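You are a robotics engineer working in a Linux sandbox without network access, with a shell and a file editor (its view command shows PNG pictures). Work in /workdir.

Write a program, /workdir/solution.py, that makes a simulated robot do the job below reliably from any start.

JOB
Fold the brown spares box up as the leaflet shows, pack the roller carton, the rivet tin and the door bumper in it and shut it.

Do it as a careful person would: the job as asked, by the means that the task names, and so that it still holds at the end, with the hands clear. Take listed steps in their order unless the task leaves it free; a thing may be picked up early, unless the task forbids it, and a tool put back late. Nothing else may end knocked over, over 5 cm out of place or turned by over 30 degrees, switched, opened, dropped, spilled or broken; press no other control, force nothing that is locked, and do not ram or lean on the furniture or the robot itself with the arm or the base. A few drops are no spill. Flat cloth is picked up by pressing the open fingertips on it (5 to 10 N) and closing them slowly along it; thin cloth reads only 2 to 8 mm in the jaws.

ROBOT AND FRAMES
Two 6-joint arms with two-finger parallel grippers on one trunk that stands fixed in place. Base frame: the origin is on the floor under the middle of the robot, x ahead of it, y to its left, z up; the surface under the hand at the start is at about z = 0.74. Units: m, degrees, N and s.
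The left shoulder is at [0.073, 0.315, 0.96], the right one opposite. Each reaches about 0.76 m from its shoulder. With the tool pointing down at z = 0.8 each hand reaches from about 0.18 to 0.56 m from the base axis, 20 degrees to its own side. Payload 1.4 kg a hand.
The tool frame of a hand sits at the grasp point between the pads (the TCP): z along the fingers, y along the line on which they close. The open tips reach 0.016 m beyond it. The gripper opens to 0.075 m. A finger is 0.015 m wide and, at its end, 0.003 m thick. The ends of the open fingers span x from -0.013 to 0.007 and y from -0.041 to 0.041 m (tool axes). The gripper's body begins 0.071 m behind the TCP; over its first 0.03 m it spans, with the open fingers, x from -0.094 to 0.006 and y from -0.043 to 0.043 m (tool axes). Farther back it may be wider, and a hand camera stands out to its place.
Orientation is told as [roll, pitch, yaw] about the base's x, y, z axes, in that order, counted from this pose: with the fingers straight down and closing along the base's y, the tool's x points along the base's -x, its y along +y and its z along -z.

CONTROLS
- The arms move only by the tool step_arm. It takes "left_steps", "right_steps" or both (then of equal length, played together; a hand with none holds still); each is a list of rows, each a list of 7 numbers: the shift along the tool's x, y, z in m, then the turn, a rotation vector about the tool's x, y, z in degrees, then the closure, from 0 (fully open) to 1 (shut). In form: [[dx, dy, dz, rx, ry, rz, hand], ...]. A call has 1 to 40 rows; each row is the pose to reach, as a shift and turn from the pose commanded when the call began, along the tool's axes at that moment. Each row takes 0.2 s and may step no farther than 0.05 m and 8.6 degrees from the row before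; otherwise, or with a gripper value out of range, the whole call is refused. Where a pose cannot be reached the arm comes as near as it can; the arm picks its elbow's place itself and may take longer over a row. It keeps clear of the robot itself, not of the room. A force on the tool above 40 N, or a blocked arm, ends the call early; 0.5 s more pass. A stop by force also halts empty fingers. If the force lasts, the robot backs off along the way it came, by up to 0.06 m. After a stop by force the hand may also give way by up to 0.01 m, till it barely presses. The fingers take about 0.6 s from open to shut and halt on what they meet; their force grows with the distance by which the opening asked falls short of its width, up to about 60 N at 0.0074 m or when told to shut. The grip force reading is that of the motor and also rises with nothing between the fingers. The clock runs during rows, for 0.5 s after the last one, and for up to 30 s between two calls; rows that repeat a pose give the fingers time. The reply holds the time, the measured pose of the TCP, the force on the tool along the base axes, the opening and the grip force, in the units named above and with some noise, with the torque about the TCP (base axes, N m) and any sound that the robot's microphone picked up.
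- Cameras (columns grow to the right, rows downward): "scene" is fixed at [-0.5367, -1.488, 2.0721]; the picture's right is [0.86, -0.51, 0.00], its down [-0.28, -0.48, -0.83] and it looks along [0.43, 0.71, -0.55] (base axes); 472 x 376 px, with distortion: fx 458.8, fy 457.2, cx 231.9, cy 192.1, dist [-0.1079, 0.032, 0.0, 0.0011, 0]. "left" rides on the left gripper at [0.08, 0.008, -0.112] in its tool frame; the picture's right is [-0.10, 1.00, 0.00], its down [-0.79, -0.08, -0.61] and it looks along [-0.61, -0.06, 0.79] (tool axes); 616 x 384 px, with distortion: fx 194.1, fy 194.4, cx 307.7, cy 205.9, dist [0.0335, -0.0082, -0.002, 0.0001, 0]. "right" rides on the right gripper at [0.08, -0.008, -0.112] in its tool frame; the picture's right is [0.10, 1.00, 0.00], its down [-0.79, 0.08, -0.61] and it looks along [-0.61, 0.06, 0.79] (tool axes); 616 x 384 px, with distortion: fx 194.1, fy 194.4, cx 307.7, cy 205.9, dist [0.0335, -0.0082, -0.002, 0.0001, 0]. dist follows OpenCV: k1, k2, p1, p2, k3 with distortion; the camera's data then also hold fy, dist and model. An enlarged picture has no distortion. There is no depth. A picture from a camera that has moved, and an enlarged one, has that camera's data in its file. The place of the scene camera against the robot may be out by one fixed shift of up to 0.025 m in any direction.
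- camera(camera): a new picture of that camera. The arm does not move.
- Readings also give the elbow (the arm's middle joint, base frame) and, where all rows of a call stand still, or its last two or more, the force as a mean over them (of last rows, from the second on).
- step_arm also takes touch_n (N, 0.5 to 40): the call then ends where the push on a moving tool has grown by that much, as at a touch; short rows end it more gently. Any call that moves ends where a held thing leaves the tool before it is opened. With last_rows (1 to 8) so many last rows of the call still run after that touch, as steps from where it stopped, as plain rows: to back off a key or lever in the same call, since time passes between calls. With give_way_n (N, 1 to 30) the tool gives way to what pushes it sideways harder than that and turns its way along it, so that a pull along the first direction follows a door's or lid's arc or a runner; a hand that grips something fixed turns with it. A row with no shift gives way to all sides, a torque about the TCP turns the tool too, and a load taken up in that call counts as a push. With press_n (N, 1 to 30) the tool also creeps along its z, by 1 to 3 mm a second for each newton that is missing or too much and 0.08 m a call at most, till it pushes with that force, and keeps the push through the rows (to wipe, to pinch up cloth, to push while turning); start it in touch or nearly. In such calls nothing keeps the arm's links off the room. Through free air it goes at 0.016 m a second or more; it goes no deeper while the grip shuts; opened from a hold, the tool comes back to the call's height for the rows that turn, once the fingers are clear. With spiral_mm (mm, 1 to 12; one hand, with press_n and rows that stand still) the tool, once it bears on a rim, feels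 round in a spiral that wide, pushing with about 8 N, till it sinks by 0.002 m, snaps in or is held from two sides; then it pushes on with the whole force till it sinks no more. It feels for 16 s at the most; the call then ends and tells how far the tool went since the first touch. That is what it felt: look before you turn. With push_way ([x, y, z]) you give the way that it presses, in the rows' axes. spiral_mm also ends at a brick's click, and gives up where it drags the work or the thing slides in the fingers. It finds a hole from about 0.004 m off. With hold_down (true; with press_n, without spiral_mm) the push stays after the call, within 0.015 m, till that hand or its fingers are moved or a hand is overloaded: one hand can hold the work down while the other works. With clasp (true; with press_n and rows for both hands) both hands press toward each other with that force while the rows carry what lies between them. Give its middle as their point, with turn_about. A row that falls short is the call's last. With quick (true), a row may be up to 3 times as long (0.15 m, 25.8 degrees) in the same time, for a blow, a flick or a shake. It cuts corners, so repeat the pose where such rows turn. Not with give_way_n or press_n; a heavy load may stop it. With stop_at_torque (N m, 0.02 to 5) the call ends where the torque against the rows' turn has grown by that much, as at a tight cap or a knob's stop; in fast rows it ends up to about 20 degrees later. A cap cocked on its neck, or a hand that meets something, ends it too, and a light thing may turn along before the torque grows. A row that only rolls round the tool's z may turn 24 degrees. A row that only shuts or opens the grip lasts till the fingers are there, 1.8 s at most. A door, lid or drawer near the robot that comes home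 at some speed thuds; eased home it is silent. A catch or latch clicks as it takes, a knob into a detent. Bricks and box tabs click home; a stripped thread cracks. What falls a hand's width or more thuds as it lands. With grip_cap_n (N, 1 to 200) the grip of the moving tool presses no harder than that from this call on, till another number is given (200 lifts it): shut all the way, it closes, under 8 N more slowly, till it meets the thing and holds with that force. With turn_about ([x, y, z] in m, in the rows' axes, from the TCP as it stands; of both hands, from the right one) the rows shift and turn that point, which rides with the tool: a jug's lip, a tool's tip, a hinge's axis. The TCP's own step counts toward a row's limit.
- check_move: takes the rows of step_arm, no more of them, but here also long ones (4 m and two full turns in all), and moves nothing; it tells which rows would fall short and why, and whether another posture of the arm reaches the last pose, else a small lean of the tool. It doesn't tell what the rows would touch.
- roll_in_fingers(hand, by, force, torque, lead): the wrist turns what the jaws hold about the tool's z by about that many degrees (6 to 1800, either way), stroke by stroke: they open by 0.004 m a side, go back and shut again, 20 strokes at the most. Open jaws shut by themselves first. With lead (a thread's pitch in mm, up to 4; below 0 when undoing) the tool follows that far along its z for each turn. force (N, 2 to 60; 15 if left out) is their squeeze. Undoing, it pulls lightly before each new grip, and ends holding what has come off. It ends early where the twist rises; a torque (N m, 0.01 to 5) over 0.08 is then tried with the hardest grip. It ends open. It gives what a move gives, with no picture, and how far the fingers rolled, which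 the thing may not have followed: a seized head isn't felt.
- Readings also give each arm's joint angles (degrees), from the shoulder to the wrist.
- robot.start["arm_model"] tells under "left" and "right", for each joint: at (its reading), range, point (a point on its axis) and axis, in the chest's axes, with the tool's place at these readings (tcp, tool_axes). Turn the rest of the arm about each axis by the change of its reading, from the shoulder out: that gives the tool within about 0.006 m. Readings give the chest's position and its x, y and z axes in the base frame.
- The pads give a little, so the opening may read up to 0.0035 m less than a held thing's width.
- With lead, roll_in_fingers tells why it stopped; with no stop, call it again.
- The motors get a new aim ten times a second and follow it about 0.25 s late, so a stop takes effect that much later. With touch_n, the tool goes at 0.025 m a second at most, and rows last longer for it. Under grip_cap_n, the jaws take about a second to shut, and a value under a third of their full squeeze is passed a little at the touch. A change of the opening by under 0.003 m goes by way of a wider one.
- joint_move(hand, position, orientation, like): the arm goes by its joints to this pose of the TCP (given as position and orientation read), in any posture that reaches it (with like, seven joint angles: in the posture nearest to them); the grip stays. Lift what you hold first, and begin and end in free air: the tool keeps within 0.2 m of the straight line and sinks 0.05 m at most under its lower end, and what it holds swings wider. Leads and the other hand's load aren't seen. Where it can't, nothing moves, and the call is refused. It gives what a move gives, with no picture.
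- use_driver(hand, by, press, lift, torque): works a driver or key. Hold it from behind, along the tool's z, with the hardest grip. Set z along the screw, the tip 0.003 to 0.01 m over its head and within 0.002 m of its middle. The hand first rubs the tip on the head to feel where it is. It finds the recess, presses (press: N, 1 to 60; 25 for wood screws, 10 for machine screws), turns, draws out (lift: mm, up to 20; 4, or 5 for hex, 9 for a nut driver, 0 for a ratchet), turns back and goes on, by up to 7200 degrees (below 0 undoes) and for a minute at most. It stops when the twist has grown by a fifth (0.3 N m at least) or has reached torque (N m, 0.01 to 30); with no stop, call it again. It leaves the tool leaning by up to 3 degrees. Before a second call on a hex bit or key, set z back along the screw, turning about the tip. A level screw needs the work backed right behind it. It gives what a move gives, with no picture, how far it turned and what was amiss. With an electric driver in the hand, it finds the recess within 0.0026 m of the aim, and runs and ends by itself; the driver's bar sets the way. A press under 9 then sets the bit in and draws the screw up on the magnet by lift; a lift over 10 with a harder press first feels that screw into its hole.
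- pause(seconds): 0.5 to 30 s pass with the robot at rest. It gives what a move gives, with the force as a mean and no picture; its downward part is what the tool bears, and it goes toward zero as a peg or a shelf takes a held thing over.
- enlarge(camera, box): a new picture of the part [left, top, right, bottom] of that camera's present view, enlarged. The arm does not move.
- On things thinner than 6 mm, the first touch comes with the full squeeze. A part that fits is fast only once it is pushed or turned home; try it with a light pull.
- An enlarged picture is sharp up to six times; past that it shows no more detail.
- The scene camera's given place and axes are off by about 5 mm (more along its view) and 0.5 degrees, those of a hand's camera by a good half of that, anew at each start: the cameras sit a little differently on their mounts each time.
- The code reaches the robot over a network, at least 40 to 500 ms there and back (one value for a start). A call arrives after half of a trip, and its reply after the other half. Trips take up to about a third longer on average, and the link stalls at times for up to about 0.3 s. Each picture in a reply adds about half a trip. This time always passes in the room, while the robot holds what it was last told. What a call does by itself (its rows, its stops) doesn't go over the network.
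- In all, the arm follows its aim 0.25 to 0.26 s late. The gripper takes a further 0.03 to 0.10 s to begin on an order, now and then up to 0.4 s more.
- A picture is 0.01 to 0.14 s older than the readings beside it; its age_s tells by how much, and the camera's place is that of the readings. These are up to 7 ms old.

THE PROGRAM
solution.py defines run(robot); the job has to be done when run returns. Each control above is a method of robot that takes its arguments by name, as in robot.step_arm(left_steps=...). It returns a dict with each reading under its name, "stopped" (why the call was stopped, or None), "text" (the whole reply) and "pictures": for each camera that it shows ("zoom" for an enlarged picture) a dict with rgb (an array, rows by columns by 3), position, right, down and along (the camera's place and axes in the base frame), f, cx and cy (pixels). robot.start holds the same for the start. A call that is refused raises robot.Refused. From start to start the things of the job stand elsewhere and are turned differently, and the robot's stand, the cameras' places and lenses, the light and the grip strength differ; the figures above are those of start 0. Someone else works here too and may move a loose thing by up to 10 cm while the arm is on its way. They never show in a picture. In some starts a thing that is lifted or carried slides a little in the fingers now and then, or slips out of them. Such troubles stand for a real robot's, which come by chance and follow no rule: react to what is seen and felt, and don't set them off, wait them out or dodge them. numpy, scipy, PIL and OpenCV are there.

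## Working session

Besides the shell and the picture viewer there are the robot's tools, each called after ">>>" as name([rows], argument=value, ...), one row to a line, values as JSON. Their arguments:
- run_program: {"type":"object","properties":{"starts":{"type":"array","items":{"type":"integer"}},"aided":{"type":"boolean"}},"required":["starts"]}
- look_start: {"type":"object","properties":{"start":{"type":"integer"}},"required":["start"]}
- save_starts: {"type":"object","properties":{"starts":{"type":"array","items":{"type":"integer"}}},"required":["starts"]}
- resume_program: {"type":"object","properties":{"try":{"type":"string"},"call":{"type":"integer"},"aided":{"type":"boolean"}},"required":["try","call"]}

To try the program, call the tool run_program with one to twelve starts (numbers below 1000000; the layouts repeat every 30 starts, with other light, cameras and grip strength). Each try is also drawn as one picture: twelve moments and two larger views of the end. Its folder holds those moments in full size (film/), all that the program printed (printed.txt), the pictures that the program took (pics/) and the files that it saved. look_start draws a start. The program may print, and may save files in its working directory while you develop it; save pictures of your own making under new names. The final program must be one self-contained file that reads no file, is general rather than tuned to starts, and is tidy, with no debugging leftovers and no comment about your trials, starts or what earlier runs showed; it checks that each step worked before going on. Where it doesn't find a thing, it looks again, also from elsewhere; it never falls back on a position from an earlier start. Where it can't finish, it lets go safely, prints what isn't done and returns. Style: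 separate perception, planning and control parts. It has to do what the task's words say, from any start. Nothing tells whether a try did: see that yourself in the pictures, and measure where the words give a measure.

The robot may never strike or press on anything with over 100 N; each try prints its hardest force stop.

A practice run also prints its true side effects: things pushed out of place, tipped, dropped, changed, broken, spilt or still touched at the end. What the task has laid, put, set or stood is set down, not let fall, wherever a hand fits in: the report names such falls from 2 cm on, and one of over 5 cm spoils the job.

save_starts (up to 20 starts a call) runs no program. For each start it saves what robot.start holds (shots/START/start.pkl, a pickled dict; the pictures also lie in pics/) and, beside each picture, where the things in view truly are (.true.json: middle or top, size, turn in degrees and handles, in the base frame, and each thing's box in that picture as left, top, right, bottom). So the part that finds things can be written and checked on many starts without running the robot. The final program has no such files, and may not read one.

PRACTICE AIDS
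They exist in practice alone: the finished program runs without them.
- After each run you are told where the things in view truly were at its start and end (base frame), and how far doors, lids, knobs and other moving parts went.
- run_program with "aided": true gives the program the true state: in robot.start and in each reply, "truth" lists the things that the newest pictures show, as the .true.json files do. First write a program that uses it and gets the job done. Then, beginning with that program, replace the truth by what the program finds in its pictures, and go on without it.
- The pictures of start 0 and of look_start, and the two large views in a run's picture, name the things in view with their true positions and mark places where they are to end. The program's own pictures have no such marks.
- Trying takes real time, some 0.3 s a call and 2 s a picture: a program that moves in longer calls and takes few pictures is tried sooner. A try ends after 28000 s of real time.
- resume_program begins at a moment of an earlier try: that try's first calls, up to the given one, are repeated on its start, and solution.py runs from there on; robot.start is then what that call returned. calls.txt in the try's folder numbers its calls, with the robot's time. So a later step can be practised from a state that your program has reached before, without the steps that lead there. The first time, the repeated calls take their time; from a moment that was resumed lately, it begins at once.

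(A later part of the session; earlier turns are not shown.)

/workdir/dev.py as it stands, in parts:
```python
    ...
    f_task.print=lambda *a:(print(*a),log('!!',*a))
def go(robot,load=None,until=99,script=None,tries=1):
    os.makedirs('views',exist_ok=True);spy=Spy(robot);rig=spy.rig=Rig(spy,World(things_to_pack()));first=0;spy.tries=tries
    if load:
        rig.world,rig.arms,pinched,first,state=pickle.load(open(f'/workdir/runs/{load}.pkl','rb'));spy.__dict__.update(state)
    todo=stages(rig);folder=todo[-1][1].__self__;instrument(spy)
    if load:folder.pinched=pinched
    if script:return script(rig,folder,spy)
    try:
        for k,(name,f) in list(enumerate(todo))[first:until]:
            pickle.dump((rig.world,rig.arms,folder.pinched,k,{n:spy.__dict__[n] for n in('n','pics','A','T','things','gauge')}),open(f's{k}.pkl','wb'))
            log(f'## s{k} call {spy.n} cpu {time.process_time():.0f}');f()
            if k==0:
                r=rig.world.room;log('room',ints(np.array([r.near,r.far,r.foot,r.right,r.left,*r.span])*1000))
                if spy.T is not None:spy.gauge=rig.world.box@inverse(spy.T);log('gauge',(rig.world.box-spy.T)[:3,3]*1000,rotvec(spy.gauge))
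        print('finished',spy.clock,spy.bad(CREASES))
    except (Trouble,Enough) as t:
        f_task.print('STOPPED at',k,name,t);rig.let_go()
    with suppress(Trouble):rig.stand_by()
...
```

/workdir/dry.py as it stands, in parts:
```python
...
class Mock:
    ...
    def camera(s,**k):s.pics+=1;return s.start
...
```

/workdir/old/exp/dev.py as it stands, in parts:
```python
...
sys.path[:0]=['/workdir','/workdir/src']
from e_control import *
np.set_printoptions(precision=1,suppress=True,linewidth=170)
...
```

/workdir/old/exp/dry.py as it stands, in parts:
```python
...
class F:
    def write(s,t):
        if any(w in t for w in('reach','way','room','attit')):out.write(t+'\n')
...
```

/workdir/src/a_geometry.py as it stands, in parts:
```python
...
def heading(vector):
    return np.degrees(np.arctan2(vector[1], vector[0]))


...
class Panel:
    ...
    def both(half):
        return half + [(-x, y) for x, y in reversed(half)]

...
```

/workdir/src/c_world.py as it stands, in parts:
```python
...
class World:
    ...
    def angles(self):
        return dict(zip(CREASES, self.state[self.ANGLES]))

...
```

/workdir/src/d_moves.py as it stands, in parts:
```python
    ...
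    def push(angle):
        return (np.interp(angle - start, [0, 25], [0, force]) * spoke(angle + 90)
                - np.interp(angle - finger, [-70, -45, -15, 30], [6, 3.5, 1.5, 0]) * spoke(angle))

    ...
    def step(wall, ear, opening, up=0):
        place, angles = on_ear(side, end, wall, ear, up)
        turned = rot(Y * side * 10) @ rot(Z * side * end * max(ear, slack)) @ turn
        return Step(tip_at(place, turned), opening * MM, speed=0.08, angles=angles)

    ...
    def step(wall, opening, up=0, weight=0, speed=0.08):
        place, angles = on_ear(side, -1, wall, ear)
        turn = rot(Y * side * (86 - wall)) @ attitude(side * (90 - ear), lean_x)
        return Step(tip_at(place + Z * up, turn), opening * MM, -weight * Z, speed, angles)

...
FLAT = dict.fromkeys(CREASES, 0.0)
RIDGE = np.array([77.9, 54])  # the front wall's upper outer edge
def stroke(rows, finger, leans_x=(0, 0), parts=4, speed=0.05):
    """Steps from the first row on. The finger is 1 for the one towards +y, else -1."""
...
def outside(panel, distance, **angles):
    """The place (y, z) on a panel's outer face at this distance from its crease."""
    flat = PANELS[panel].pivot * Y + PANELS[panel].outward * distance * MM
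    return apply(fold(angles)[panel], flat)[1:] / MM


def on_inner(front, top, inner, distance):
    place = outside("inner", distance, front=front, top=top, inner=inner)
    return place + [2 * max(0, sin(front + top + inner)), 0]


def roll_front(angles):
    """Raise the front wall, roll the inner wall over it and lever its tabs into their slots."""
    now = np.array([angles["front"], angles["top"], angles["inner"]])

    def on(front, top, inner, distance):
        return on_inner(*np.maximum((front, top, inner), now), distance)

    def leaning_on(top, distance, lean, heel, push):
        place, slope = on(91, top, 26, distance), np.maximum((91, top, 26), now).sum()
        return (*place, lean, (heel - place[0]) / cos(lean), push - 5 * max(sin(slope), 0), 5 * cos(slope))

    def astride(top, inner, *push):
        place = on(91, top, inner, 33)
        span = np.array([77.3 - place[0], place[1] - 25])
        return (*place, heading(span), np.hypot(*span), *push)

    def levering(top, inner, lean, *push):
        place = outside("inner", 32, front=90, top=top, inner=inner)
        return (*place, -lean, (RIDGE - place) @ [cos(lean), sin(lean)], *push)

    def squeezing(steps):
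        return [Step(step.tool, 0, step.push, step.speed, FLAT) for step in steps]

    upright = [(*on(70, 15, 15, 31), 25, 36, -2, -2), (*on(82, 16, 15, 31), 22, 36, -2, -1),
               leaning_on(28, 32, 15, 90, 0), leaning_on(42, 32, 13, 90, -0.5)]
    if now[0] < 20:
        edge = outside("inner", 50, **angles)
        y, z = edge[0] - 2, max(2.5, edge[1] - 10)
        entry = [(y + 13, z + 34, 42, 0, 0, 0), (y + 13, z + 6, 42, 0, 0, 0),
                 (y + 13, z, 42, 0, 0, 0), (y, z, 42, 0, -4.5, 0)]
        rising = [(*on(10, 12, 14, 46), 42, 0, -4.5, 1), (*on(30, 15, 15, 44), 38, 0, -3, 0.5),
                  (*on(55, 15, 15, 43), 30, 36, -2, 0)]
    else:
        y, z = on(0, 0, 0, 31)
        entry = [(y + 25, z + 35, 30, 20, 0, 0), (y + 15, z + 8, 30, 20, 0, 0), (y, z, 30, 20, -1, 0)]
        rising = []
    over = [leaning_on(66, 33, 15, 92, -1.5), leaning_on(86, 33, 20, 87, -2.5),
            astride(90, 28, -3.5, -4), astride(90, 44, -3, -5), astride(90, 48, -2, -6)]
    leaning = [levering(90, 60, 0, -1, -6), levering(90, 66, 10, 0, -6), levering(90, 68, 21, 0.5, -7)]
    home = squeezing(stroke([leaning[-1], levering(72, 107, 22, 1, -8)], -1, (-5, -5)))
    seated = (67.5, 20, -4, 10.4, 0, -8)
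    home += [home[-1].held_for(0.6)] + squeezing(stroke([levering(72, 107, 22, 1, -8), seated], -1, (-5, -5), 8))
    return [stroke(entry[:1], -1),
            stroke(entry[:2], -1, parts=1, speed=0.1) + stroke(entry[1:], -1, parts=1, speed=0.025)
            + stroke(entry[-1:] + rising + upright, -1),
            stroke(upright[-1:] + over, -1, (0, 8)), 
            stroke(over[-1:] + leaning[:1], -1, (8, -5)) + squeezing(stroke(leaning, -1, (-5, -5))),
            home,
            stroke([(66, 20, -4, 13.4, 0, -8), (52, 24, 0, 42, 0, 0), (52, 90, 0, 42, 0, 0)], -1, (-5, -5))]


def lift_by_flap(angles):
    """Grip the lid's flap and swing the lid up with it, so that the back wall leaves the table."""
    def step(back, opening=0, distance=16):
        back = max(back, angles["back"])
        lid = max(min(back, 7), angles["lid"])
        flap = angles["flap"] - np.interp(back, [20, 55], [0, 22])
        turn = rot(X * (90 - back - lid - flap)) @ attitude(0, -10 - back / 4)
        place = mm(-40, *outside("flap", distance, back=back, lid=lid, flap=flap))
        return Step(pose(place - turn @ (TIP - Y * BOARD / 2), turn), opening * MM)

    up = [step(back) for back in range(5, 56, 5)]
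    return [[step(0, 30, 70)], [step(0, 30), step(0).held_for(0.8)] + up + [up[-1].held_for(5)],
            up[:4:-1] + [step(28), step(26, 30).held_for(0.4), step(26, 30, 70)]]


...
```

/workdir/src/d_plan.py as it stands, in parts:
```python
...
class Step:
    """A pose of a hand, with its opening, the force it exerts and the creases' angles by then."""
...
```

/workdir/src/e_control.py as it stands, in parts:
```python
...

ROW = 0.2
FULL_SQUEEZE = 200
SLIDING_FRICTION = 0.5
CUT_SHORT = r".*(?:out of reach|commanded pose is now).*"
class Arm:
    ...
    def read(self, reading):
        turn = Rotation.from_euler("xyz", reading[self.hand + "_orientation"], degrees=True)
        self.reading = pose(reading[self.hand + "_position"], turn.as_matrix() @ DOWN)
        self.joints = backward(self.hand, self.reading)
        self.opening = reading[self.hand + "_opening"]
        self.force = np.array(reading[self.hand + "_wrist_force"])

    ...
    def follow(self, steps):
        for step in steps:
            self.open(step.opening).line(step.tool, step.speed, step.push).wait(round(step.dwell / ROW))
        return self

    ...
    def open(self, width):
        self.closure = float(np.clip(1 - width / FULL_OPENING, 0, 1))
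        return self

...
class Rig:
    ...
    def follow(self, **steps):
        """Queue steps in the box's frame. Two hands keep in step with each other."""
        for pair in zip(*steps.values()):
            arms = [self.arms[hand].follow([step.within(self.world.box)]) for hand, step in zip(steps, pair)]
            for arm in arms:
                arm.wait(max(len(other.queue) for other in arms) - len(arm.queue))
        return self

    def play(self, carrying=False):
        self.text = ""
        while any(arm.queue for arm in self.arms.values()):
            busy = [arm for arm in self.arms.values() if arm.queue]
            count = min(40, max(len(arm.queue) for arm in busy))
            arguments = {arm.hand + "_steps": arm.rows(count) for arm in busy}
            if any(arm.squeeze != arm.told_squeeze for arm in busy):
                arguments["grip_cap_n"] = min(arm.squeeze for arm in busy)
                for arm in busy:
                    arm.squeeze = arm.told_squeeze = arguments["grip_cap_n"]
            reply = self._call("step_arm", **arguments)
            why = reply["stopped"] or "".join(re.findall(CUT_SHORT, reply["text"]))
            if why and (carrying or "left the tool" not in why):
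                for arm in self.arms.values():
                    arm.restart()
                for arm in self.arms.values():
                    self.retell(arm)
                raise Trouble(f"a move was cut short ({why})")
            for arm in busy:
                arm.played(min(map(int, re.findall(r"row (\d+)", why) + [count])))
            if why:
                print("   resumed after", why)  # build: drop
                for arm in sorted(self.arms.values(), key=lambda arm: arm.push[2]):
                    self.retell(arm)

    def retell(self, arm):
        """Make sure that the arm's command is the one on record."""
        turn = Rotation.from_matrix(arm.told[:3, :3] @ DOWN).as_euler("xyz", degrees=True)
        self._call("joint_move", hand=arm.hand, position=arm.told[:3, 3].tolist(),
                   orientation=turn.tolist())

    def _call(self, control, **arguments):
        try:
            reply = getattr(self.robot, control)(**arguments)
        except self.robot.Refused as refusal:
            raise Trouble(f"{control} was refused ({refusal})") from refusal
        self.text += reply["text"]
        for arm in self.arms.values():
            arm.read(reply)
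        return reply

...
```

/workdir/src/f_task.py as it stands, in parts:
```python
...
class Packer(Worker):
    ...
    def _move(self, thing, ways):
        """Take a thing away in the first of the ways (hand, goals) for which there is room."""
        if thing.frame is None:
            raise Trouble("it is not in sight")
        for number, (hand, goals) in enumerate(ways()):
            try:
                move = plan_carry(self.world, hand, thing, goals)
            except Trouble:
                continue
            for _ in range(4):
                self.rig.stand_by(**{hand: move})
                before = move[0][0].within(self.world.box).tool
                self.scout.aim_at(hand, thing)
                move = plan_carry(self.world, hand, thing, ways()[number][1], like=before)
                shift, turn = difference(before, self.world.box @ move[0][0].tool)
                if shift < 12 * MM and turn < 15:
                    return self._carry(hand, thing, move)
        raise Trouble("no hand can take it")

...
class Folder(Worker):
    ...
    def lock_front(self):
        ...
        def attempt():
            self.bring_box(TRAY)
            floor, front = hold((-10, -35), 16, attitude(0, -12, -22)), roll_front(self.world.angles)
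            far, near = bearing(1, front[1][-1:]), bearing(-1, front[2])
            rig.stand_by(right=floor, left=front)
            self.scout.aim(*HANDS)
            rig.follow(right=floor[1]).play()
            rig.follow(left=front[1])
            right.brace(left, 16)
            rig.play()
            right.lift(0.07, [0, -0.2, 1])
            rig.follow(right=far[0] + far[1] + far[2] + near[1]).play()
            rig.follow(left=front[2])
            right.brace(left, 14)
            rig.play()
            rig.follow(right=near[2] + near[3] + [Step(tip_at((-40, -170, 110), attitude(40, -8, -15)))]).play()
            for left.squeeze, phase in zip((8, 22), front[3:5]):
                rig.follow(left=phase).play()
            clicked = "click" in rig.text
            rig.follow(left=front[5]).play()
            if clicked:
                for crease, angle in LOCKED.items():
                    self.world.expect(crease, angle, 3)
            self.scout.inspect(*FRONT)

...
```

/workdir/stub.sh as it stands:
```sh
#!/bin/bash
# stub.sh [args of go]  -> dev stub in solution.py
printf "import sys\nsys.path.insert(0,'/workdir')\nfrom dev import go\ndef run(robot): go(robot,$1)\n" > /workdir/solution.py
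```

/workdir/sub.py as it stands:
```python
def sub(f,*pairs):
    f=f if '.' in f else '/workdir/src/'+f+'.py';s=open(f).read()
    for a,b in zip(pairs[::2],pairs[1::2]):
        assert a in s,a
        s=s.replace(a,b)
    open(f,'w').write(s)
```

```bash
cd /workdir && cat src/a_geometry.py src/b_arm.py
```

```text
import cv2
import numpy as np
from scipy.spatial.transform import Rotation

# ======================================================================================
# Geometry: poses are 4 x 4 matrices, lengths in m, angles in degrees
# ======================================================================================

MM = 0.001
X, Y, Z = np.eye(3)
DOWN = np.diag([-1.0, 1.0, -1.0])
HANDS = ("left", "right")
TABLE_Z = 0.74


class Trouble(Exception):
    """A step did not work."""


def unit(v):
    v = np.asarray(v, float)
    return v / np.maximum(np.linalg.norm(v, axis=-1, keepdims=True), 1e-12)


def mm(*values):
    return np.array(values, float) * MM


def sin(degrees):
    return np.sin(np.radians(degrees))


def cos(degrees):
    return np.cos(np.radians(degrees))


def wrap(degrees, period=360.0):
    return (degrees + period / 2) % period - period / 2


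def rot(vector):
    """Rotation matrix of a rotation vector in degrees."""
    return cv2.Rodrigues(np.radians(np.asarray(vector, float)))[0]


def rotvec(matrix):
    return Rotation.from_matrix(matrix[:3, :3]).as_rotvec(degrees=True)


def pose(position=(0, 0, 0), rotation=np.eye(3)):
    out = np.eye(4)
    out[:3, :3], out[:3, 3] = rotation, position
    return out


def inverse(frame):
    return pose(-frame[:3, :3].T @ frame[:3, 3], frame[:3, :3].T)


def apply(frame, points):
    return np.asarray(points) @ frame[:3, :3].T + frame[:3, 3]


def about(point, vector):
    """The motion that turns by a rotation vector about a point."""
    turn = rot(vector)
    return pose(point - turn @ point, turn)


def blend(a, b, share):
    turn = rot(rotvec(inverse(a) @ b) * share)
    return pose(a[:3, 3] + (b[:3, 3] - a[:3, 3]) * share, a[:3, :3] @ turn)


def difference(a, b):
    """How far two poses are apart, and by how much they are turned against each other."""
    return np.linalg.norm((a - b)[:3, 3]), np.linalg.norm(rotvec(inverse(a) @ b))


def other_hand(hand):
    return HANDS[hand == "left"]


def heading(vector):
    return np.degrees(np.arctan2(vector[1], vector[0]))


# ======================================================================================
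# Model of the box. Its frame lies on the table under the middle of the floor panel,
# y towards the front wall, z up. Outlines are those of the flat blank, in mm.
# ======================================================================================

BOARD = 2.8 * MM


class Panel:
    """A rigid piece of the blank that hangs on its parent by a crease."""

    def __init__(self, parent, pivot, outward, outline):
        self.parent = parent
        self.pivot = np.append(mm(*pivot), BOARD / 2)
        self.outward = np.asarray(outward, float)
        self.axis = np.cross(self.outward, Z)
        self.outline = np.array(outline, float) * MM
        if cv2.contourArea(self.outline.astype(np.float32), oriented=True) < 0:
            self.outline = self.outline[::-1]


def _blank():
    def both(half):
        return half + [(-x, y) for x, y in reversed(half)]

    def mirrored(points, sx, sy=1):
        return [(sx * x, sy * y) for x, y in points]

    side = [(91.5, -73), (144, -73), (144, 73), (91.5, 73)]
    ear = [(94.6, 73), (142.4, 73), (142.4, 113.5), (132.5, 133), (94.6, 133)]
    wing = [(87, 136), (95, 137.5), (106, 144), (116, 157), (124, 170), (132, 186),
            (132, 249.5), (87, 267.5)]
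    inner = [(88.3, 136.3), (85.5, 186), (68, 186), (67, 189), (35, 189), (34, 186)]
    panels = {
        "floor": Panel(None, (0, 0), Y, both([(91.5, -76.5), (91.5, 76.5)])),
        "front": Panel("floor", (0, 76.5), Y, both([(91, 76.5), (93, 84), (93, 129)])),
        "top": Panel("front", (0, 129), Y, both([(88.5, 129), (88.3, 136.3)])),
        "inner": Panel("top", (0, 136.3), Y, both(inner)),
        "back": Panel("floor", (0, -76.5), -Y, both([(91.5, -76.5), (91.5, -130)])),
        "lid": Panel("back", (0, -130), -Y, both([(87, -130), (87, -273)])),
        "flap": Panel("lid", (0, -273), -Y, both([(83, -273), (71, -318)])),
    }
    for tag, s in (("+", 1), ("-", -1)):
        panels["side" + tag] = Panel("floor", (s * 91.5, 0), s * X, mirrored(side, s))
        panels["front ear" + tag] = Panel("side" + tag, (s * 118.5, 73), Y, mirrored(ear, s))
        panels["back ear" + tag] = Panel("side" + tag, (s * 118.5, -73), -Y, mirrored(ear, s, -1))
        panels["wing" + tag] = Panel("lid", (s * 87, -201.5), s * X, mirrored(wing, s, -1))
    return panels


PANELS = _blank()
CREASES = [name for name, panel in PANELS.items() if panel.parent]


def fold(angles):
    """For each panel, the motion that takes it from the flat blank to these crease angles."""
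    frames = {"floor": np.eye(4)}
    for name in CREASES:
        panel = PANELS[name]
        frames[name] = frames[panel.parent] @ about(panel.pivot, panel.axis * angles.get(name, 0.0))
    return frames


def inside_outline(outline, points):
    x, y = points[:, :1], points[:, 1:2]
    (x0, y0), (x1, y1) = outline.T, np.roll(outline, -1, 0).T
    crossing = x0 + (y - y0) * (x1 - x0) / np.where(y1 == y0, 1.0, y1 - y0)
    return (((y0 > y) != (y1 > y)) & (x < crossing)).sum(1) % 2 == 1


def first_hit(frames, eye, targets):
    """Where the rays from the eye first meet the board: 1 is at the target, inf is nowhere."""
    nearest = np.full(len(targets), np.inf)
    for name, panel in PANELS.items():
        back = inverse(frames[name])
        start = apply(back, eye)
        ways = apply(back, targets) - start
        share = (BOARD / 2 - start[2]) / np.where(ways[:, 2] == 0, 1e-12, ways[:, 2])
        hit = (share > 0) & inside_outline(panel.outline, start + ways * share[:, None])
        nearest = np.where(hit, np.minimum(nearest, share), nearest)
    return nearest


PANEL_BLOCKS = np.array([[[*panel.outline.min(0), 0], [*panel.outline.max(0), BOARD]]
                         for panel in PANELS.values()])
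from a_geometry import *  # build: drop
from scipy.spatial.distance import cdist

# ======================================================================================
# Model of the arms
# ======================================================================================

JOINT_LIMITS = np.array([[-148, 148], [-88, 118], [2, 175], [-88, 88], [-88, 88], [-118, 118.0]])
JOINT_FRICTION = np.array([0.22, 0.8, 0.4, 0.35, 0.45, 0.35])  # how far a joint trails its aim
JOINT_STIFFNESS = np.radians([80, 80, 80, 10, 10, 10])  # N m a degree
GEAR_GIVE = 0.08  # of a joint's strain; the readings do not show it
JOINT_AXES = (Z, Y, Y, Y, Z, X)
LINKS = mm((0, 0, 0), (20, 0, 0), (0, 0, 264), (245, 0, 60), (74, 0, 0), (0, 0, 0))
FLANGE = pose(mm(166.3, 0, -44), rot(Y * 90))
ARM_BASE = {"left": mm(60, 300, 960), "right": mm(60, -300, 960)}
FULL_OPENING = 75 * MM
TIP = mm(0, 0, 16)


def link_frames(hand, joints):
    frame, frames = pose(ARM_BASE[hand]), []
    for link, axis, angle in zip(LINKS, JOINT_AXES, joints - [0, 0, 90, 0, 0, 0]):
        frame = frame @ pose(link, rot(axis * angle))
        frames.append(frame)
    return frames


def forward(hand, joints):
    return link_frames(hand, joints)[-1] @ FLANGE


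def backward(hand, tool):
    """Joint angles for a tool pose. Beyond the arm's reach the elbow leaves its limits."""
    wrist = tool @ inverse(FLANGE)
    x, y, z = wrist[:3, 3] - ARM_BASE[hand]
    swing = np.degrees(np.arctan2(y, x))
    rest = rot(-Z * swing) @ wrist[:3, :3]
    yaw = np.degrees(np.arcsin(np.clip(rest[1, 0], -1, 1)))
    pitch = wrap(np.degrees(np.arctan2(-rest[2, 0], rest[0, 0])) - 90) + 90
    rest = rot(-Z * yaw) @ rot(-Y * pitch) @ rest
    roll = np.degrees(np.arctan2(rest[2, 1], rest[1, 1]))
    out = np.hypot(x, y) - LINKS[1, 0] - LINKS[4, 0] * cos(pitch)
    up = z + LINKS[4, 0] * sin(pitch)
    upper, fore = LINKS[2, 2], np.linalg.norm(LINKS[3])
    stretch = (out ** 2 + up ** 2 - upper ** 2 - fore ** 2) / (2 * upper * fore)
    bend = np.degrees(np.arccos(np.clip(stretch, -1, 1))) - 500 * max(stretch - 0.97, 0)
    lift = np.degrees(np.arctan2(out, up) - np.arctan2(fore * sin(bend), upper + fore * cos(bend)))
    elbow = bend + np.degrees(np.arctan2(LINKS[3, 2], LINKS[3, 0]))
    return np.array([swing, lift, elbow, pitch - lift - elbow + 90, yaw, roll])


def joint_margin(joints):
    return min((joints - JOINT_LIMITS[:, 0]).min(), (JOINT_LIMITS[:, 1] - joints).min())


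def spare_travel(joints):
    """Roughly how far the hand is from the end of a joint's range or of the arm's reach."""
    bend = joints[2] - np.degrees(np.arctan2(LINKS[3, 2], LINKS[3, 0]))
    stretch = np.sign(bend) * 0.516 * (1 - cos(bend / 2))
    return min(joint_margin(joints) * 2.5 * MM, stretch - 5 * MM)


def tip_jacobian(hand, joints):
    """Shift of the fingertips (rows: per joint, m a radian)."""
    frames = link_frames(hand, joints)
    tip = apply(frames[-1] @ FLANGE, TIP)
    axes = [frame[:3, :3] @ axis for frame, axis in zip(frames, JOINT_AXES)]
    return np.cross(axes, [tip - frame[:3, 3] for frame in frames])


def gravity_torque(hand, joints):
    frames = link_frames(hand, joints)
    places = np.array([frame[:3, 3] for frame in frames])
    axes = np.array([frame[:3, :3] @ axis for frame, axis in zip(frames, JOINT_AXES)])
    masses = np.array([0, 1.47, 0.98, 0.47, 0.4, 0.7])
    centres = np.array([places[0], places[1:3].mean(0), places[2:4].mean(0), places[4], places[4],
                        apply(frames[5], mm(76, 0, 0))])
    levers = np.array([masses[j:] @ (centres[j:] - places[j]) for j in range(6)])
    return 9.81 * (levers[:, 0] * axes[:, 1] - levers[:, 1] * axes[:, 0])


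# What an arm's readings leave out: joint zeros, sag (degrees per N m), the place (mm) and
# lean of its base, and the place of the fingertips (mm). Likely values and their spreads.
ERROR_MEAN = np.r_[np.zeros(6), 0.03, 0.11, 0.37, 0, 0, 0, 0, -0.8, -1, 0, -0.5]
ERROR_SPREAD = np.r_[1.2, 1.2, 1.5, 2.5, 2.5, 3.0, 0.03, 0.06, 0.12, 5, 5, 3, 0.3, 0.3, 1, 1, 1]


def true_pose(hand, joints, errors):
    bent = joints + errors[:6]
    bent[1:] += errors[[6, 7, 8, 8, 8]] * gravity_torque(hand, joints)[1:]
    base = pose(errors[9:12] * MM) @ about(ARM_BASE[hand], np.append(errors[12:14], 0))
    return base @ forward(hand, bent) @ pose(errors[14:17] * MM)


# The shape of an arm, as balls (x, y, z, radius)

def _finger_balls():
    """One finger: its pad lies in the plane y = 0 and it thickens towards +y."""
    levels = [(14, -5, 3), (10, -9, 4), (5, -14, 4.5), (0, -19, 5), (-6, -24, 6.5), (-13, -30, 8.5),
              (-21, -37, 12), (-30, -46, 15), (-41, -60, 20), (-57, -92, 27)]
    return np.array([mm(x, thick / 2, z, thick / 2) for z, end, thick in levels
                     for x in np.linspace(6.5 - thick / 2, end + thick / 2, 3 if z > 7 else 5)])


FINGER_BALLS = _finger_balls()
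BODY_BALLS = mm(*[(x, y, -78, 12) for x in np.linspace(-4, -84, 5) for y in np.linspace(-35, 35, 5)],
                *[(-44, 0, z, 31) for z in range(-105, -190, -20)],
                (-88, -46, -72, 12), (-88, 46, -78, 12), (-78, 0, -95, 16))
CAMERA_BALLS = mm(*[(x, 0, -124, 10) for x in range(0, 80, 15)], (88, 0, -122, 24))
FOREARM_BALLS = mm((0, 0, 0, 50), *[(x, 0, 60, 38) for x in range(45, 246, 25)])
WRIST_BALLS = mm((40, 0, 0, 36), (74, 0, 35, 34), (74, 0, 67, 34))
PLATFORM = mm((-300, -440, 820), (160, 440, 860))


def carried(frame, balls):
    return np.column_stack([apply(frame, balls[:, :3]), balls[:, 3]])


def hand_balls(tool, opening, camera=True):
    finger = FINGER_BALLS + [0, opening / 2, 0, 0]
    parts = [finger, finger * [1, -1, 1, 1], BODY_BALLS] + [CAMERA_BALLS] * camera
    return carried(tool, np.vstack(parts))


def arm_balls(hand, joints):
    """The forearm and the wrist with its motor."""
    frames = link_frames(hand, joints)
    return np.vstack([carried(frames[2], FOREARM_BALLS), carried(frames[3], WRIST_BALLS)])


def gap_between(a, b):
    return (cdist(a[:, :3], b[:, :3]) - a[:, 3:] - b[:, 3]).min()


def gaps_to_block(balls, block):
    beyond = np.maximum(block[0] - balls[:, :3], balls[:, :3] - block[1])
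    return np.linalg.norm(np.maximum(beyond, 0), axis=1) + np.minimum(beyond.max(1), 0) - balls[:, 3]
```

```bash
cd /workdir && cat sub.py
python - <<'E'
from sub import sub
s=open('src/d_moves.py').read()
a=s.index('def roll_front'); b=s.index('def lift_by_flap')
new='''def roll_front(angles):
    """Raise the front wall, roll the inner wall over it and lever its tabs into their slots."""
    now = np.array([angles["front"], angles["top"], angles["inner"]])

    def on(front, top, inner, distance=18):
        return on_inner(*np.maximum((front, top, inner), now), distance)

    def leaning_on(front, top, inner, lean, heel, *push):
        place = on(front, top, inner)
        return (*place, lean, (heel - place[0]) / cos(lean), *push)

    def astride(inner, distance, *push):
        place = on(90, 96, inner, distance)
        span = np.array([77.5 - place[0], place[1] - 25])
        return (*place, heading(span), np.hypot(*span), *push)

    def levering(top, inner, lean, *push):
        place = outside("inner", 34, front=90, top=top, inner=inner)
        return (*place, -lean, (RIDGE - place) @ [cos(lean), sin(lean)], *push)

    def squeezing(rows, parts):
        return [Step(step.tool, 0, step.push, step.speed, FLAT) for step in stroke(rows, -1, (-5, -5), parts)]

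    upright = [(*on(70, 15, 15, 22), 25, 30, -2.3, -2.3), (*on(82, 16, 15), 22, 30, -2.4, -2),
               leaning_on(88, 28, 20, 17, 92, -2, -6.5), leaning_on(91, 42, 22, 15, 92, -2.8, -6.3)]
    if now[0] < 20:
        edge = outside("inner", 50, **angles)
        y, z = edge[0] - 2, max(2.5, edge[1] - 10)
        entry = [(y + 13, z + 34, 42, 0, 0, 0), (y + 13, z + 6, 42, 0, 0, 0),
                 (y + 13, z, 42, 0, 0, 0), (y, z, 42, 0, -4.5, 0)]
        rising = [(*on(10, 12, 14, 46), 42, 0, -4.5, 1), (*on(30, 15, 15, 44), 38, 0, -3, 0.5),
                  (*on(55, 15, 15, 40), 30, 30, -2, -1)]
    else:
        y, z = on(0, 0, 0)
        entry = [(y + 25, z + 35, 30, 20, 0, 0), (y + 15, z + 8, 30, 20, 0, 0), (y, z, 30, 20, -1, 0)]
        rising = []
    over = [leaning_on(91, 66, 24, 24, 92, -2, -8), leaning_on(91, 86, 26, 33, 86, -2, -9.5),
            astride(28, 18, -3, -11), astride(38, 26, -3, -10), astride(47, 34, -1.5, -8)]
    upright_grip, levered = levering(84, 84, 0, 0, -11), levering(74, 104, 20, 0.5, -11)
    return [stroke(entry[:1], -1),
            stroke(entry[:2], -1, parts=1, speed=0.1) + stroke(entry[1:], -1, parts=1, speed=0.025)
            + stroke(entry[-1:] + rising + upright, -1),
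            stroke(upright[-1:] + over, -1, (0, 8)),
            stroke(over[-1:] + [astride(58, 34, -1, -8)], -1, (8, -5)),
            squeezing([upright_grip], 1) + squeezing([upright_grip, levered], 20) + squeezing([levered, upright_grip], 8),
            stroke([(66, 20, -2, 13.4, 0, -8), (52, 24, 0, 42, 0, 0), (52, 90, 0, 42, 0, 0)], -1, (-5, -5))]


'''
open('src/d_moves.py','w').write(s[:a]+new+s[b:])
sub('f_task','''            for left.squeeze, phase in zip((8, 22), front[3:5]):
                rig.follow(left=phase).play()
            clicked = "click" in rig.text
''','''            rig.follow(left=front[3]).play()
            for left.squeeze in (25, 30, 35, 40):
                rig.follow(left=front[4]).play()
                clicked = "click" in rig.text
                if clicked:
                    break
''')
sub('e_control','count = min(40, max','count = min(ROWS_A_CALL, max','ROW = 0.2\n','ROW = 0.2\nROWS_A_CALL = 40\n',
'''        self._call("joint_move", hand=arm.hand, position=arm.told[:3, 3].tolist(),
                   orientation=turn.tolist())
''','''        for _ in range(4):
            reply = self._call("joint_move", hand=arm.hand, position=arm.told[:3, 3].tolist(),
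                               orientation=turn.tolist())
            if not reply["stopped"]:
                return
''')
s=open('dev.py').read()
s=s.replace("def go(robot,load=None,until=99,script=None,tries=1):\n","def go(robot,load=None,until=99,script=None,tries=1,chunk=40):\n    import e_control;e_control.ROWS_A_CALL=chunk\n")
open('dev.py','w').write(s)
E
cat dry.py; grep -A12 -- '--- 19[123] ' runs/064_start3/texts.txt | cut -c1-200 | grep -v -i 'elbow\|joint\|chest\|torque' | head -40
```

```text
def sub(f,*pairs):
    f=f if '.' in f else '/workdir/src/'+f+'.py';s=open(f).read()
    for a,b in zip(pairs[::2],pairs[1::2]):
        assert a in s,a
        s=s.replace(a,b)
    open(f,'w').write(s)
"""kinematic dry run with ideal perception: python dry.py starts..."""
from dev import *
import json,collections
RIGHT=[-463,-515,-660,-460,-560,-560,-510,-560,-660,-560,-460,-660,-615,-560,-565,-460,-612,-660,-560,-610,-560,-560,-505,-660,-512,-660,-612,-562,-665,-555]
SPAN=[238,248,157,178,326,230,247,217,300,322,292,230,228,233,227,202,212,222,227,299,265,225,230,353,222,230,234,263,267,233]
NEAR=[2,2,2,1,2,2,1,2,2,2,0,2,0,1,0,1,1,1,2,0,2,2,2,0,2,2,0,0,0,0]
class Mock:
    class Refused(Exception):pass
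    def __init__(s,n):
        s.start=pickle.load(open(f'/workdir/shots/{n}/start.pkl','rb'));s.r=dict(s.start,text='',stopped=None);s.n=s.rows=s.pics=0;s.what='start';s.worst={};s.count=collections.Counter()
        s.T={h:Arm(h,None,s.start).reading for h in HANDS};s.op={h:.075 for h in HANDS};s.min=0;s.handled=None
        T={}
        for c in ['scene','right','left']:
            for t in json.load(open(f'/workdir/shots/{n}/pics/000_{c}.true.json'))['things']: T[t['name']]=t
        s.B,_=true_state(list(T.values()));s.things={k:pose([*t['centre'][:2],.74],rot(Z*t['yaw'])) for k,t in T.items() if 'yaw' in t and 'centre' in t}
        if s.B[0,0]<0:s.B=s.B@pose(rotation=rot(Z*180)) if n!=18 else pose([.43,-.02,.74],rot(Z*-23))
    def mark(s,what):s.what=what;s.count[what]+=1
    def step_arm(s,**k):
        s.n+=1;base=dict(s.T);hs=[h for h in HANDS if h+'_steps' in k];w=s.rig.world
        for i in range(len(k[hs[0]+'_steps'])):
            s.rows+=1
            for h in hs:
                r=k[h+'_steps'][i];s.T[h]=base[h]@pose(r[:3],rot(r[3:6]));s.op[h]=(1-r[6])*.075
            if i%2:continue
            b={h:told_balls(h,backward(h,s.T[h])) for h in HANDS}
            for key,v in[('arms',gap_between(*b.values()))]+[('plat '+h[0],gaps_to_block(b[h],PLATFORM).min()+.005) for h in hs]+[('joint '+h[0],spare_travel(backward(h,s.T[h]))+.012) for h in hs]:
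                if v<s.worst.get((s.what,key),.015):s.worst[s.what,key]=v;'-w' in sys.argv and print(s.n,i,key,round(v*1000),[ints(apply(inverse(w.box)@s.T[h],TIP)*1000) for h in HANDS])
        for h in hs:
            s.r[h+'_position']=s.T[h][:3,3];s.r[h+'_orientation']=Rotation.from_matrix(s.T[h][:3,:3]@DOWN).as_euler('xyz',degrees=True);s.r[h+'_opening']=max(s.op[h],s.min,.05*s.what.startswith('lifting'))
        return dict(s.r)
    def camera(s,**k):s.pics+=1;return s.start
def dry(n):
    m=Mock(n);w=World(things_to_pack());rig=m.rig=Rig(m,w);rng=np.random.default_rng(n)
    def fit_blank(world,views):
        world.place_box(m.B)
        for h in HANDS:world.state[world.ERRORS[h]]+=rng.normal(0,.8,17)*ERROR_SPREAD
        return True
    def room(world,views):
        r=Room.__new__(Room);r.near=.175+.05*NEAR[n];r.foot=r.near+.36+rng.uniform(-.01,.01);r.far=r.foot+.12;r.right=RIGHT[n]*MM;r.left=r.right+.94;r.span=r.right+SPAN[n]*MM+np.array([0,.44]);return r
    def note(s,views,things):
        for t in things:t.frame=m.things[t.name]
        return []
    carry_=Packer.__dict__.get('_carry0',Packer._carry);Packer._carry0=carry_
    def carry2(s,hand,thing,move):
        g=inverse(thing.frame)@w.box@move[1][-1].tool;m.things[thing.name]=w.box@move[3][-1].tool@inverse(g);m.min=thing.size[1]
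        if '-v' in sys.argv:print('  ',hand,thing.name,ints(thing.frame[:2,3]*1000),'->',ints(m.things[thing.name][:2,3]*1000),'tilt',np.degrees(np.arccos(-g[2,2])).round())
        carry_(s,hand,thing,move);m.min=0
    Packer._carry=carry2;Scout._note_things=note
    f_task.fit_blank=fit_blank;f_task.Room=room;f_task.fit_box=lambda *a,**k:True;f_task.find_mount=lambda v,t:(t,1);World.observe=lambda *a:1
    t0=time.time()
    try:
        for name,f in stages(rig)[:int(os.environ.get('N',99))]:
            t=time.time();f()
            if '-v' in sys.argv:print(m.what,'room',round(w.chosen[1]*1000),'cpu',round(time.time()-t),'t',m.rows//5)
        rig.stand_by()
    except Trouble as t:print('  STOPPED',name,t)
    print(n,'cpu',round(time.time()-t0),'s',m.rows//5,'calls',m.n,'pics',m.pics,{k[-16:]:v for k,v in m.count.items() if v>2},{k[0][-10:]+':'+k[1]:round(v*1000) for k,v in m.worst.items()},flush=True)
if __name__=='__main__':
    for a in sys.argv[1:]:
        if a[0]!='-':dry(int(a))
--- 191 step_arm stopped in row 20 (left hand): the held thing left the tool; the commanded pose is now the measured one
clock: 481.8
left_position: [0.3661, 0.0396, 0.7842]
left_orientation: [-9.5, 9.9, -1.3]
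left_wrist_force: [4.8, -3.2, 1.8]
left_opening: 0.0296
left_grip_force: 4.1
right_position: [0.3074, -0.0936, 0.7862]
right_orientation: [-1.4, 6.5, -2.4]
right_wrist_force: [0.5, -0.1, 0.9]
--
clock: 482.7
left_position: [0.3665, 0.0391, 0.7843]
left_orientation: [-9.8, 9.7, -1.3]
left_wrist_force: [4.4, -2.7, 1.0]
left_opening: 0.0324
left_grip_force: 3.8
right_position: [0.3094, -0.093, 0.7832]
right_orientation: [-1.6, 5.8, -2.4]
right_wrist_force: [0.9, -0.6, 14.7]
--
clock: 484.1
left_position: [0.3651, 0.0392, 0.7849]
left_orientation: [-9.5, 10.1, -1.3]
left_wrist_force: [0.3, 1.2, -0.4]
left_opening: 0.0324
left_grip_force: 3.2
right_position: [0.3078, -0.0935, 0.7859]
right_orientation: [-1.5, 6.5, -2.3]
right_wrist_force: [0.8, 0.2, 1.5]
```

```bash
cd /workdir && cat src/d_plan.py
```

```text
from c_things import *  # build: drop

# ======================================================================================
# Planning: attitudes of the hands, clearances and free ways
# ======================================================================================


def attitude(azimuth, lean_x=0.0, lean_y=0.0):
    """Fingers down with their slanted edge towards the azimuth; the wrist leans to +x and +y."""
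    return rot(Y * lean_x) @ rot(-X * lean_y) @ rot(Z * azimuth) @ DOWN


def attitudes(liked, leeway=(20, 10, 10)):
    """Attitudes (azimuth, lean to x, lean to y) around a liked one, the nearest first."""
    shares = [(0, -0.5, 0.5, -1, 1) if spare else (0,) for spare in leeway]
    shares = sorted(itertools.product(*shares), key=np.linalg.norm)
    return [attitude(*angles) for angles in np.array(liked) + np.array(shares) * leeway]


class Step:
    """A pose of a hand, with its opening, the force it exerts and the creases' angles by then."""

    def __init__(self, tool, opening=0.0, push=(0, 0, 0), speed=0.1, angles=None, dwell=0.0):
        self.tool, self.opening, self.speed, self.dwell = tool, opening, speed, dwell
        self.push, self.angles = np.asarray(push, float), angles or {}

    def within(self, frame):
        return Step(frame @ self.tool, self.opening, frame[:3, :3] @ self.push, self.speed,
                    self.angles, self.dwell)

    def held_for(self, seconds):
        return Step(self.tool, self.opening, self.push, self.speed, self.angles, seconds)


def pushing(hand, joints, push):
    """The joint aims at which the soft arm exerts this force."""
    if not push.any():
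        return joints
    return joints + tip_jacobian(hand, joints) @ push / JOINT_STIFFNESS * (1 + GEAR_GIVE)


def told_balls(hand, joints):
    """The parts that the robot keeps apart, where it takes them to be."""
    return np.vstack([carried(forward(hand, joints), BODY_BALLS), arm_balls(hand, joints)])


def gap_to_box(box, angles, balls):
    """The gap to the panels that do not lie flat on the table."""
    frames = fold(angles)
    return min([gaps_to_block(carried(inverse(box @ frames[name]), balls), block).min()
                for name, block in zip(PANELS, PANEL_BLOCKS) if raised(name, frames[name])] + [1.0])


class Posture:
    """An arm's shape, both where it truly is and where its controller takes it to be."""

    def __init__(self, world, hand, joints, opening, push=np.zeros(3)):
        self.world, self.joints = world, joints
        self.aim = pushing(hand, joints, push)
        self.true = np.vstack([hand_balls(world.tool(hand, joints), opening),
                               arm_balls(hand, joints)])
        self.told = told_balls(hand, self.aim)

    @classmethod
    def at(cls, world, hand, step):
        return cls(world, hand, world.joints_for(hand, step.tool), step.opening, step.push)

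    def rooms(self, box=None, angles=None, touching=False, handled=None):
        """How much is to spare in each respect. While touching, the fingertips do not count."""
        world = self.world
        balls = self.true[self.true[:, 3] > 7 * MM] if touching else self.true
        bonus = 8 * MM * touching
        others = world.others(handled)
        return {"joints": min(spare_travel(self.joints), spare_travel(self.aim)),
                "platform": min(gaps_to_block(b, PLATFORM).min() for b in (self.true, self.told)) - 5 * MM,
                "table": (balls[:, 2] - balls[:, 3]).min() - TABLE_Z + bonus,
                "box": gap_to_box(world.box if box is None else box,
                                  {**world.angles, **(angles or {})}, balls) + bonus,
                "things": min([thing.gaps(self.true).min() for thing in others] + [1.0]) + bonus,
                "room": world.room.gaps(self.true).min() if world.room else 1.0}

    def gap_to(self, other):
        return min(gap_between(self.true, other.true), gap_between(self.told, other.told)) - 10 * MM


class Job:
    """What a hand is to do: a move for each of some variants, the best liked one first.

    A move is a list of phases, and a phase is a list of steps in the box's frame.
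    """

    def __init__(self, hand, move_for, variants, handled=None):
        self.hand, self.move_for, self.variants, self.handled = hand, move_for, variants, handled

    def options(self, world, boxes):
        for variant in self.variants:
            move = self.move_for(variant)
            steps = sum(move, [])
            steps = steps[::max(2, len(steps) // 12)] + [phase[-1] for phase in move]
            room, postures = np.inf, []
            for box in boxes:
                postures.append([])
                for step in itertools.takewhile(lambda _: room > -10 * MM, steps):
                    postures[-1].append(Posture.at(world, self.hand, step.within(box)))
                    room = min(room, *postures[-1][-1].rooms(box, step.angles, True, self.handled).values())
            yield room, move, postures


def choose_moves(world, *jobs, boxes=None, wanted=14 * MM):
    """For one job or two, the best liked moves that leave the wanted room, or else the most."""
    seen = [[], [] if len(jobs) == 2 else [(np.inf, None, [])]]
    best, choice = -3 * MM, None
    for options in itertools.zip_longest(*(job.options(world, boxes or [world.box]) for job in jobs)):
        for k, option in enumerate(options):
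            if option is None or option[0] <= best:
                continue
            seen[k].append(option)
            for partner in seen[1 - k]:
                room = min(option[0], partner[0])
                for a, b in itertools.chain(*map(itertools.product, option[2], partner[2])):
                    room = min(room, a.gap_to(b)) if room > best else room
                if room > best + 2 * MM * bool(choice):
                    best, choice = room, [option[1], partner[1]][::1 - 2 * k]
        if best >= wanted:
            break
    world.chosen = choice, best  # build: drop
    if not choice:
        raise Trouble("the hands have no room to work")
    return choice[:len(jobs)]


def find_way(world, hand, start, goal, opening, other, apart):
    """Joint angles that lead through free air to a goal so far apart from the other arm, or None."""
    def room(joints):
        posture = Posture(world, hand, joints, opening)
        return np.array([*posture.rooms().values(), posture.gap_to(other)])

    if room(goal)[-1] < apart:
        return None
    ends = [(joints, room(joints) - 2 * MM) for joints in (start, goal)]

    def clear(joints):
        needed = [spare + np.abs(joints - end).max() * 0.3 * MM for end, spare in ends]
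        return (room(joints) > np.minimum(np.minimum(*needed), mm(4, 12, 25, 20, 20, 20, 15))).all()

    def passes(a, b):
        count = int(np.abs((b - a) * [1, 1, 1, 0.6, 0.5, 0.3]).max() / 2.5) + 1
        shares = sorted(np.arange(1, count) / count, key=lambda share: abs(share - 0.5))
        return all(clear(a + (b - a) * share) for share in shares)

    def stops(joints):
        tool = world.tool(hand, joints)
        aside = np.sign(ARM_BASE[hand][1]) * Y
        shifts = [Z * 0.05, Z * 0.12, (Z + aside) * 0.08, aside * 0.1, Z * 0.2, (Z + aside) * 0.16]
        return [world.joints_for(hand, pose(shift) @ tool) for shift in shifts]

    random = np.random.default_rng(0)
    fixed = [stop for pair in zip(stops(start), stops(goal)) for stop in pair] + [REST[hand]]
    drawn = [start + (goal - start) * random.uniform() + random.normal(0, 20, 6) for _ in range(120)]
    if passes(start, goal):
        return [goal]
    trees = [[[start]], [[goal]]]
    for stop in filter(clear, fixed + drawn):
        ways = [next((way + [stop] for way in tree[:8] if passes(way[-1], stop)), None)
                for tree in trees]
        if all(ways):
            return ways[0][1:] + ways[1][-2::-1]
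        for tree, way in zip(trees, ways):
            tree += [way] if way else []
    return None


REST = {hand: backward(hand, pose([0.33, side * 0.3, 0.98], attitude(-side * 20)))
        for hand, side in zip(HANDS, (1, -1))}
```

```bash
cd /workdir && python - <<'E'
from sub import sub
sub('e_control','''                for arm in self.arms.values():
                    self.retell(arm)
                raise''','''                self.retell()
                raise''','''                for arm in sorted(self.arms.values(), key=lambda arm: arm.push[2]):
                    self.retell(arm)
''','''                self.retell()
''','''                        self.retell(arm)
''','''                        self.retell()
''')
s=open('src/e_control.py').read()
a=s.index('    def retell'); b=s.index('    def _call')
s=s[:a]+'''    def retell(self):
        """Make sure that the arms' commands are the ones on record. A stop resets both."""
        def tell(arm):
            turn = Rotation.from_matrix(arm.told[:3, :3] @ DOWN).as_euler("xyz", degrees=True)
            return self._call("joint_move", hand=arm.hand, position=arm.told[:3, 3].tolist(),
                              orientation=turn.tolist())

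        pressing_first = sorted(self.arms.values(), key=lambda arm: arm.push[2])
        for _ in range(5):
            if not any(tell(arm)["stopped"] for arm in pressing_first):
                return

'''+s[b:]
open('src/e_control.py','w').write(s)
sub('dry.py',"text='',stopped","text='click',stopped","    def camera(s","    def joint_move(s,**k):return dict(s.r)\n    def camera(s")
E
time (for n in 14 3 9 24; do python dry.py $n & done; wait); nproc; ./stub.sh "load='064_start9/s9',until=10,chunk=8"
```

```text
9 cpu 57 s 597 calls 209 pics 116 {'sliding the box': 5} {}
24 cpu 65 s 598 calls 210 pics 116 {'sliding the box': 5} {}
3 cpu 69 s 603 calls 210 pics 116 {'sliding the box': 5} {}
14 cpu 83 s 614 calls 217 pics 121 {'sliding the box': 6} {'start:joint l': 13, 'front wall:arms': 10}
2
real	1m25.102s
user	2m34.003s
sys	0m0.722s
```

>>> resume_program(try="064_start9", call=172, aided=true)

```text
start 9: the program ran to its end; ended at 542 s after 57 calls; force stops 0; side effects: none; picture: runs/065_start9/film.png
truly, at the start (base frame, m): brown spares box middle [0.462, 0.027, 0.741], turned 170.0 degrees; roller carton middle [0.416, 0.302, 0.751], turned 56.0 degrees; brown spares box inside top [0.462, 0.025, 0.743], turned 170.0 degrees; rivet tin middle [0.606, 0.315, 0.75], turned -170.0 degrees; door bumper middle [0.403, -0.436, 0.75], turned -160.0 degrees; brown spares box right back ear middle [0.328, -0.054, 0.741], turned to 0.0 degrees (shut 90.0, open 0.0); brown spares box right front ear middle [0.364, 0.148, 0.741], turned to -0.0 degrees (shut 90.0, open 0.0); brown spares box right lid wing middle [0.32, -0.156, 0.741], turned to 0.0 degrees (shut 90.0, open 0.0); brown spares box back wall middle [0.444, -0.075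, 0.741], turned to -0.0 degrees (shut 90.0, open 0.0); brown spares box lid middle [0.427, -0.172, 0.741], turned to 0.0 degrees (shut 90.0, open 0.0); brown spares box right side middle [0.346, 0.047, 0.741], turned to 0.0 degrees (shut 90.0, open 0.0); brown spares box inner wall middle [0.491, 0.187, 0.741], turned to -0.0 degrees (shut 90.0, open 0.0); brown spares box wall top middle [0.485, 0.158, 0.741], turned to -0.0 degrees (shut 90.0, open 0.0); brown spares box front wall middle [0.48, 0.128, 0.741], turned to -0.0 degrees (shut 90.0, open 0.0); brown spares box lid flap middle [0.41, -0.263, 0.741], turned to 0.0 degrees (shut 90.0, open 0.0); brown spares box left lid wing middle [0.532, -0.194, 0.741], turned to 0.0 degrees (shut 90.0, open 0.0)
truly, at the end (base frame, m): brown spares box middle [0.354, -0.16, 0.742], turned 174.0 degrees; roller carton middle [0.416, 0.302, 0.751], turned 56.0 degrees; brown spares box inside top [0.354, -0.162, 0.743], turned 174.0 degrees; rivet tin middle [0.606, 0.315, 0.75], turned -170.0 degrees; door bumper middle [0.516, 0.285, 0.75], turned -90.0 degrees; brown spares box right back ear middle [0.277, -0.227, 0.775], turned to 87.8 degrees (shut 90.0, open 0.0); brown spares box left back ear middle [0.417, -0.242, 0.775], turned to 85.5 degrees (shut 90.0, open 0.0); brown spares box back wall middle [0.344, -0.263, 0.742], turned to -0.0 degrees (shut 90.0, open 0.0); brown spares box lid middle [0.334, -0.36, 0.742], turned to -0.0 degrees (shut 90.0, open 0.0); brown spares box right lid wing middle [0.227, -0.353, 0.742], turned to 0.1 degrees (shut 90.0, open 0.0); brown spares box right side middle [0.256, -0.15, 0.767], turned to 74.0 degrees (shut 90.0, open 0.0); brown spares box left lid wing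 middle [0.441, -0.374, 0.742], turned to 0.2 degrees (shut 90.0, open 0.0); brown spares box left side middle [0.452, -0.17, 0.767], turned to 74.2 degrees (shut 90.0, open 0.0); brown spares box lid flap middle [0.325, -0.453, 0.742], turned to 0.1 degrees (shut 90.0, open 0.0); brown spares box right front ear middle [0.291, -0.074, 0.775], turned to 77.6 degrees (shut 90.0, open 0.0); brown spares box left front ear middle [0.433, -0.088, 0.775], turned to 77.3 degrees (shut 90.0, open 0.0)
truly, parts that move: brown spares box right back ear turns from 90 (shut) to 0 (open) degrees: 0 at the start, -0.8 to 151.4 on the way, 87.8 at the end; brown spares box right front ear turns from 90 (shut) to 0 (open) degrees: -0 at the start, -0.8 to 134.6 on the way, 77.6 at the end; brown spares box right lid wing turns from 90 (shut) to 0 (open) degrees: 0 at the start, 0 to 0.2 on the way, 0.1 at the end; brown spares box back wall turns from 90 (shut) to 0 (open) degrees: -0 at the start, -1.2 to 0.2 on the way, -0 at the end; brown spares box lid turns from 90 (shut) to 0 (open) degrees: 0 at the start, -0.2 to 1 on the way, -0 at the end; brown spares box right side turns from 90 (shut) to 0 (open) degrees: 0 at the start, 0 to 134.6 on the way, 74 at the end; brown spares box inner wall turns from 90 (shut) to 0 (open) degrees: -0 at the start, -0 to 29.4 on the way, 11.8 at the end; brown spares box wall top turns from 90 (shut) to 0 (open) degrees: -0 at the start, -0 to 11.7 on the way, 2.4 at the end
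STOPPED at 9 lock the front wall locking the front wall
```

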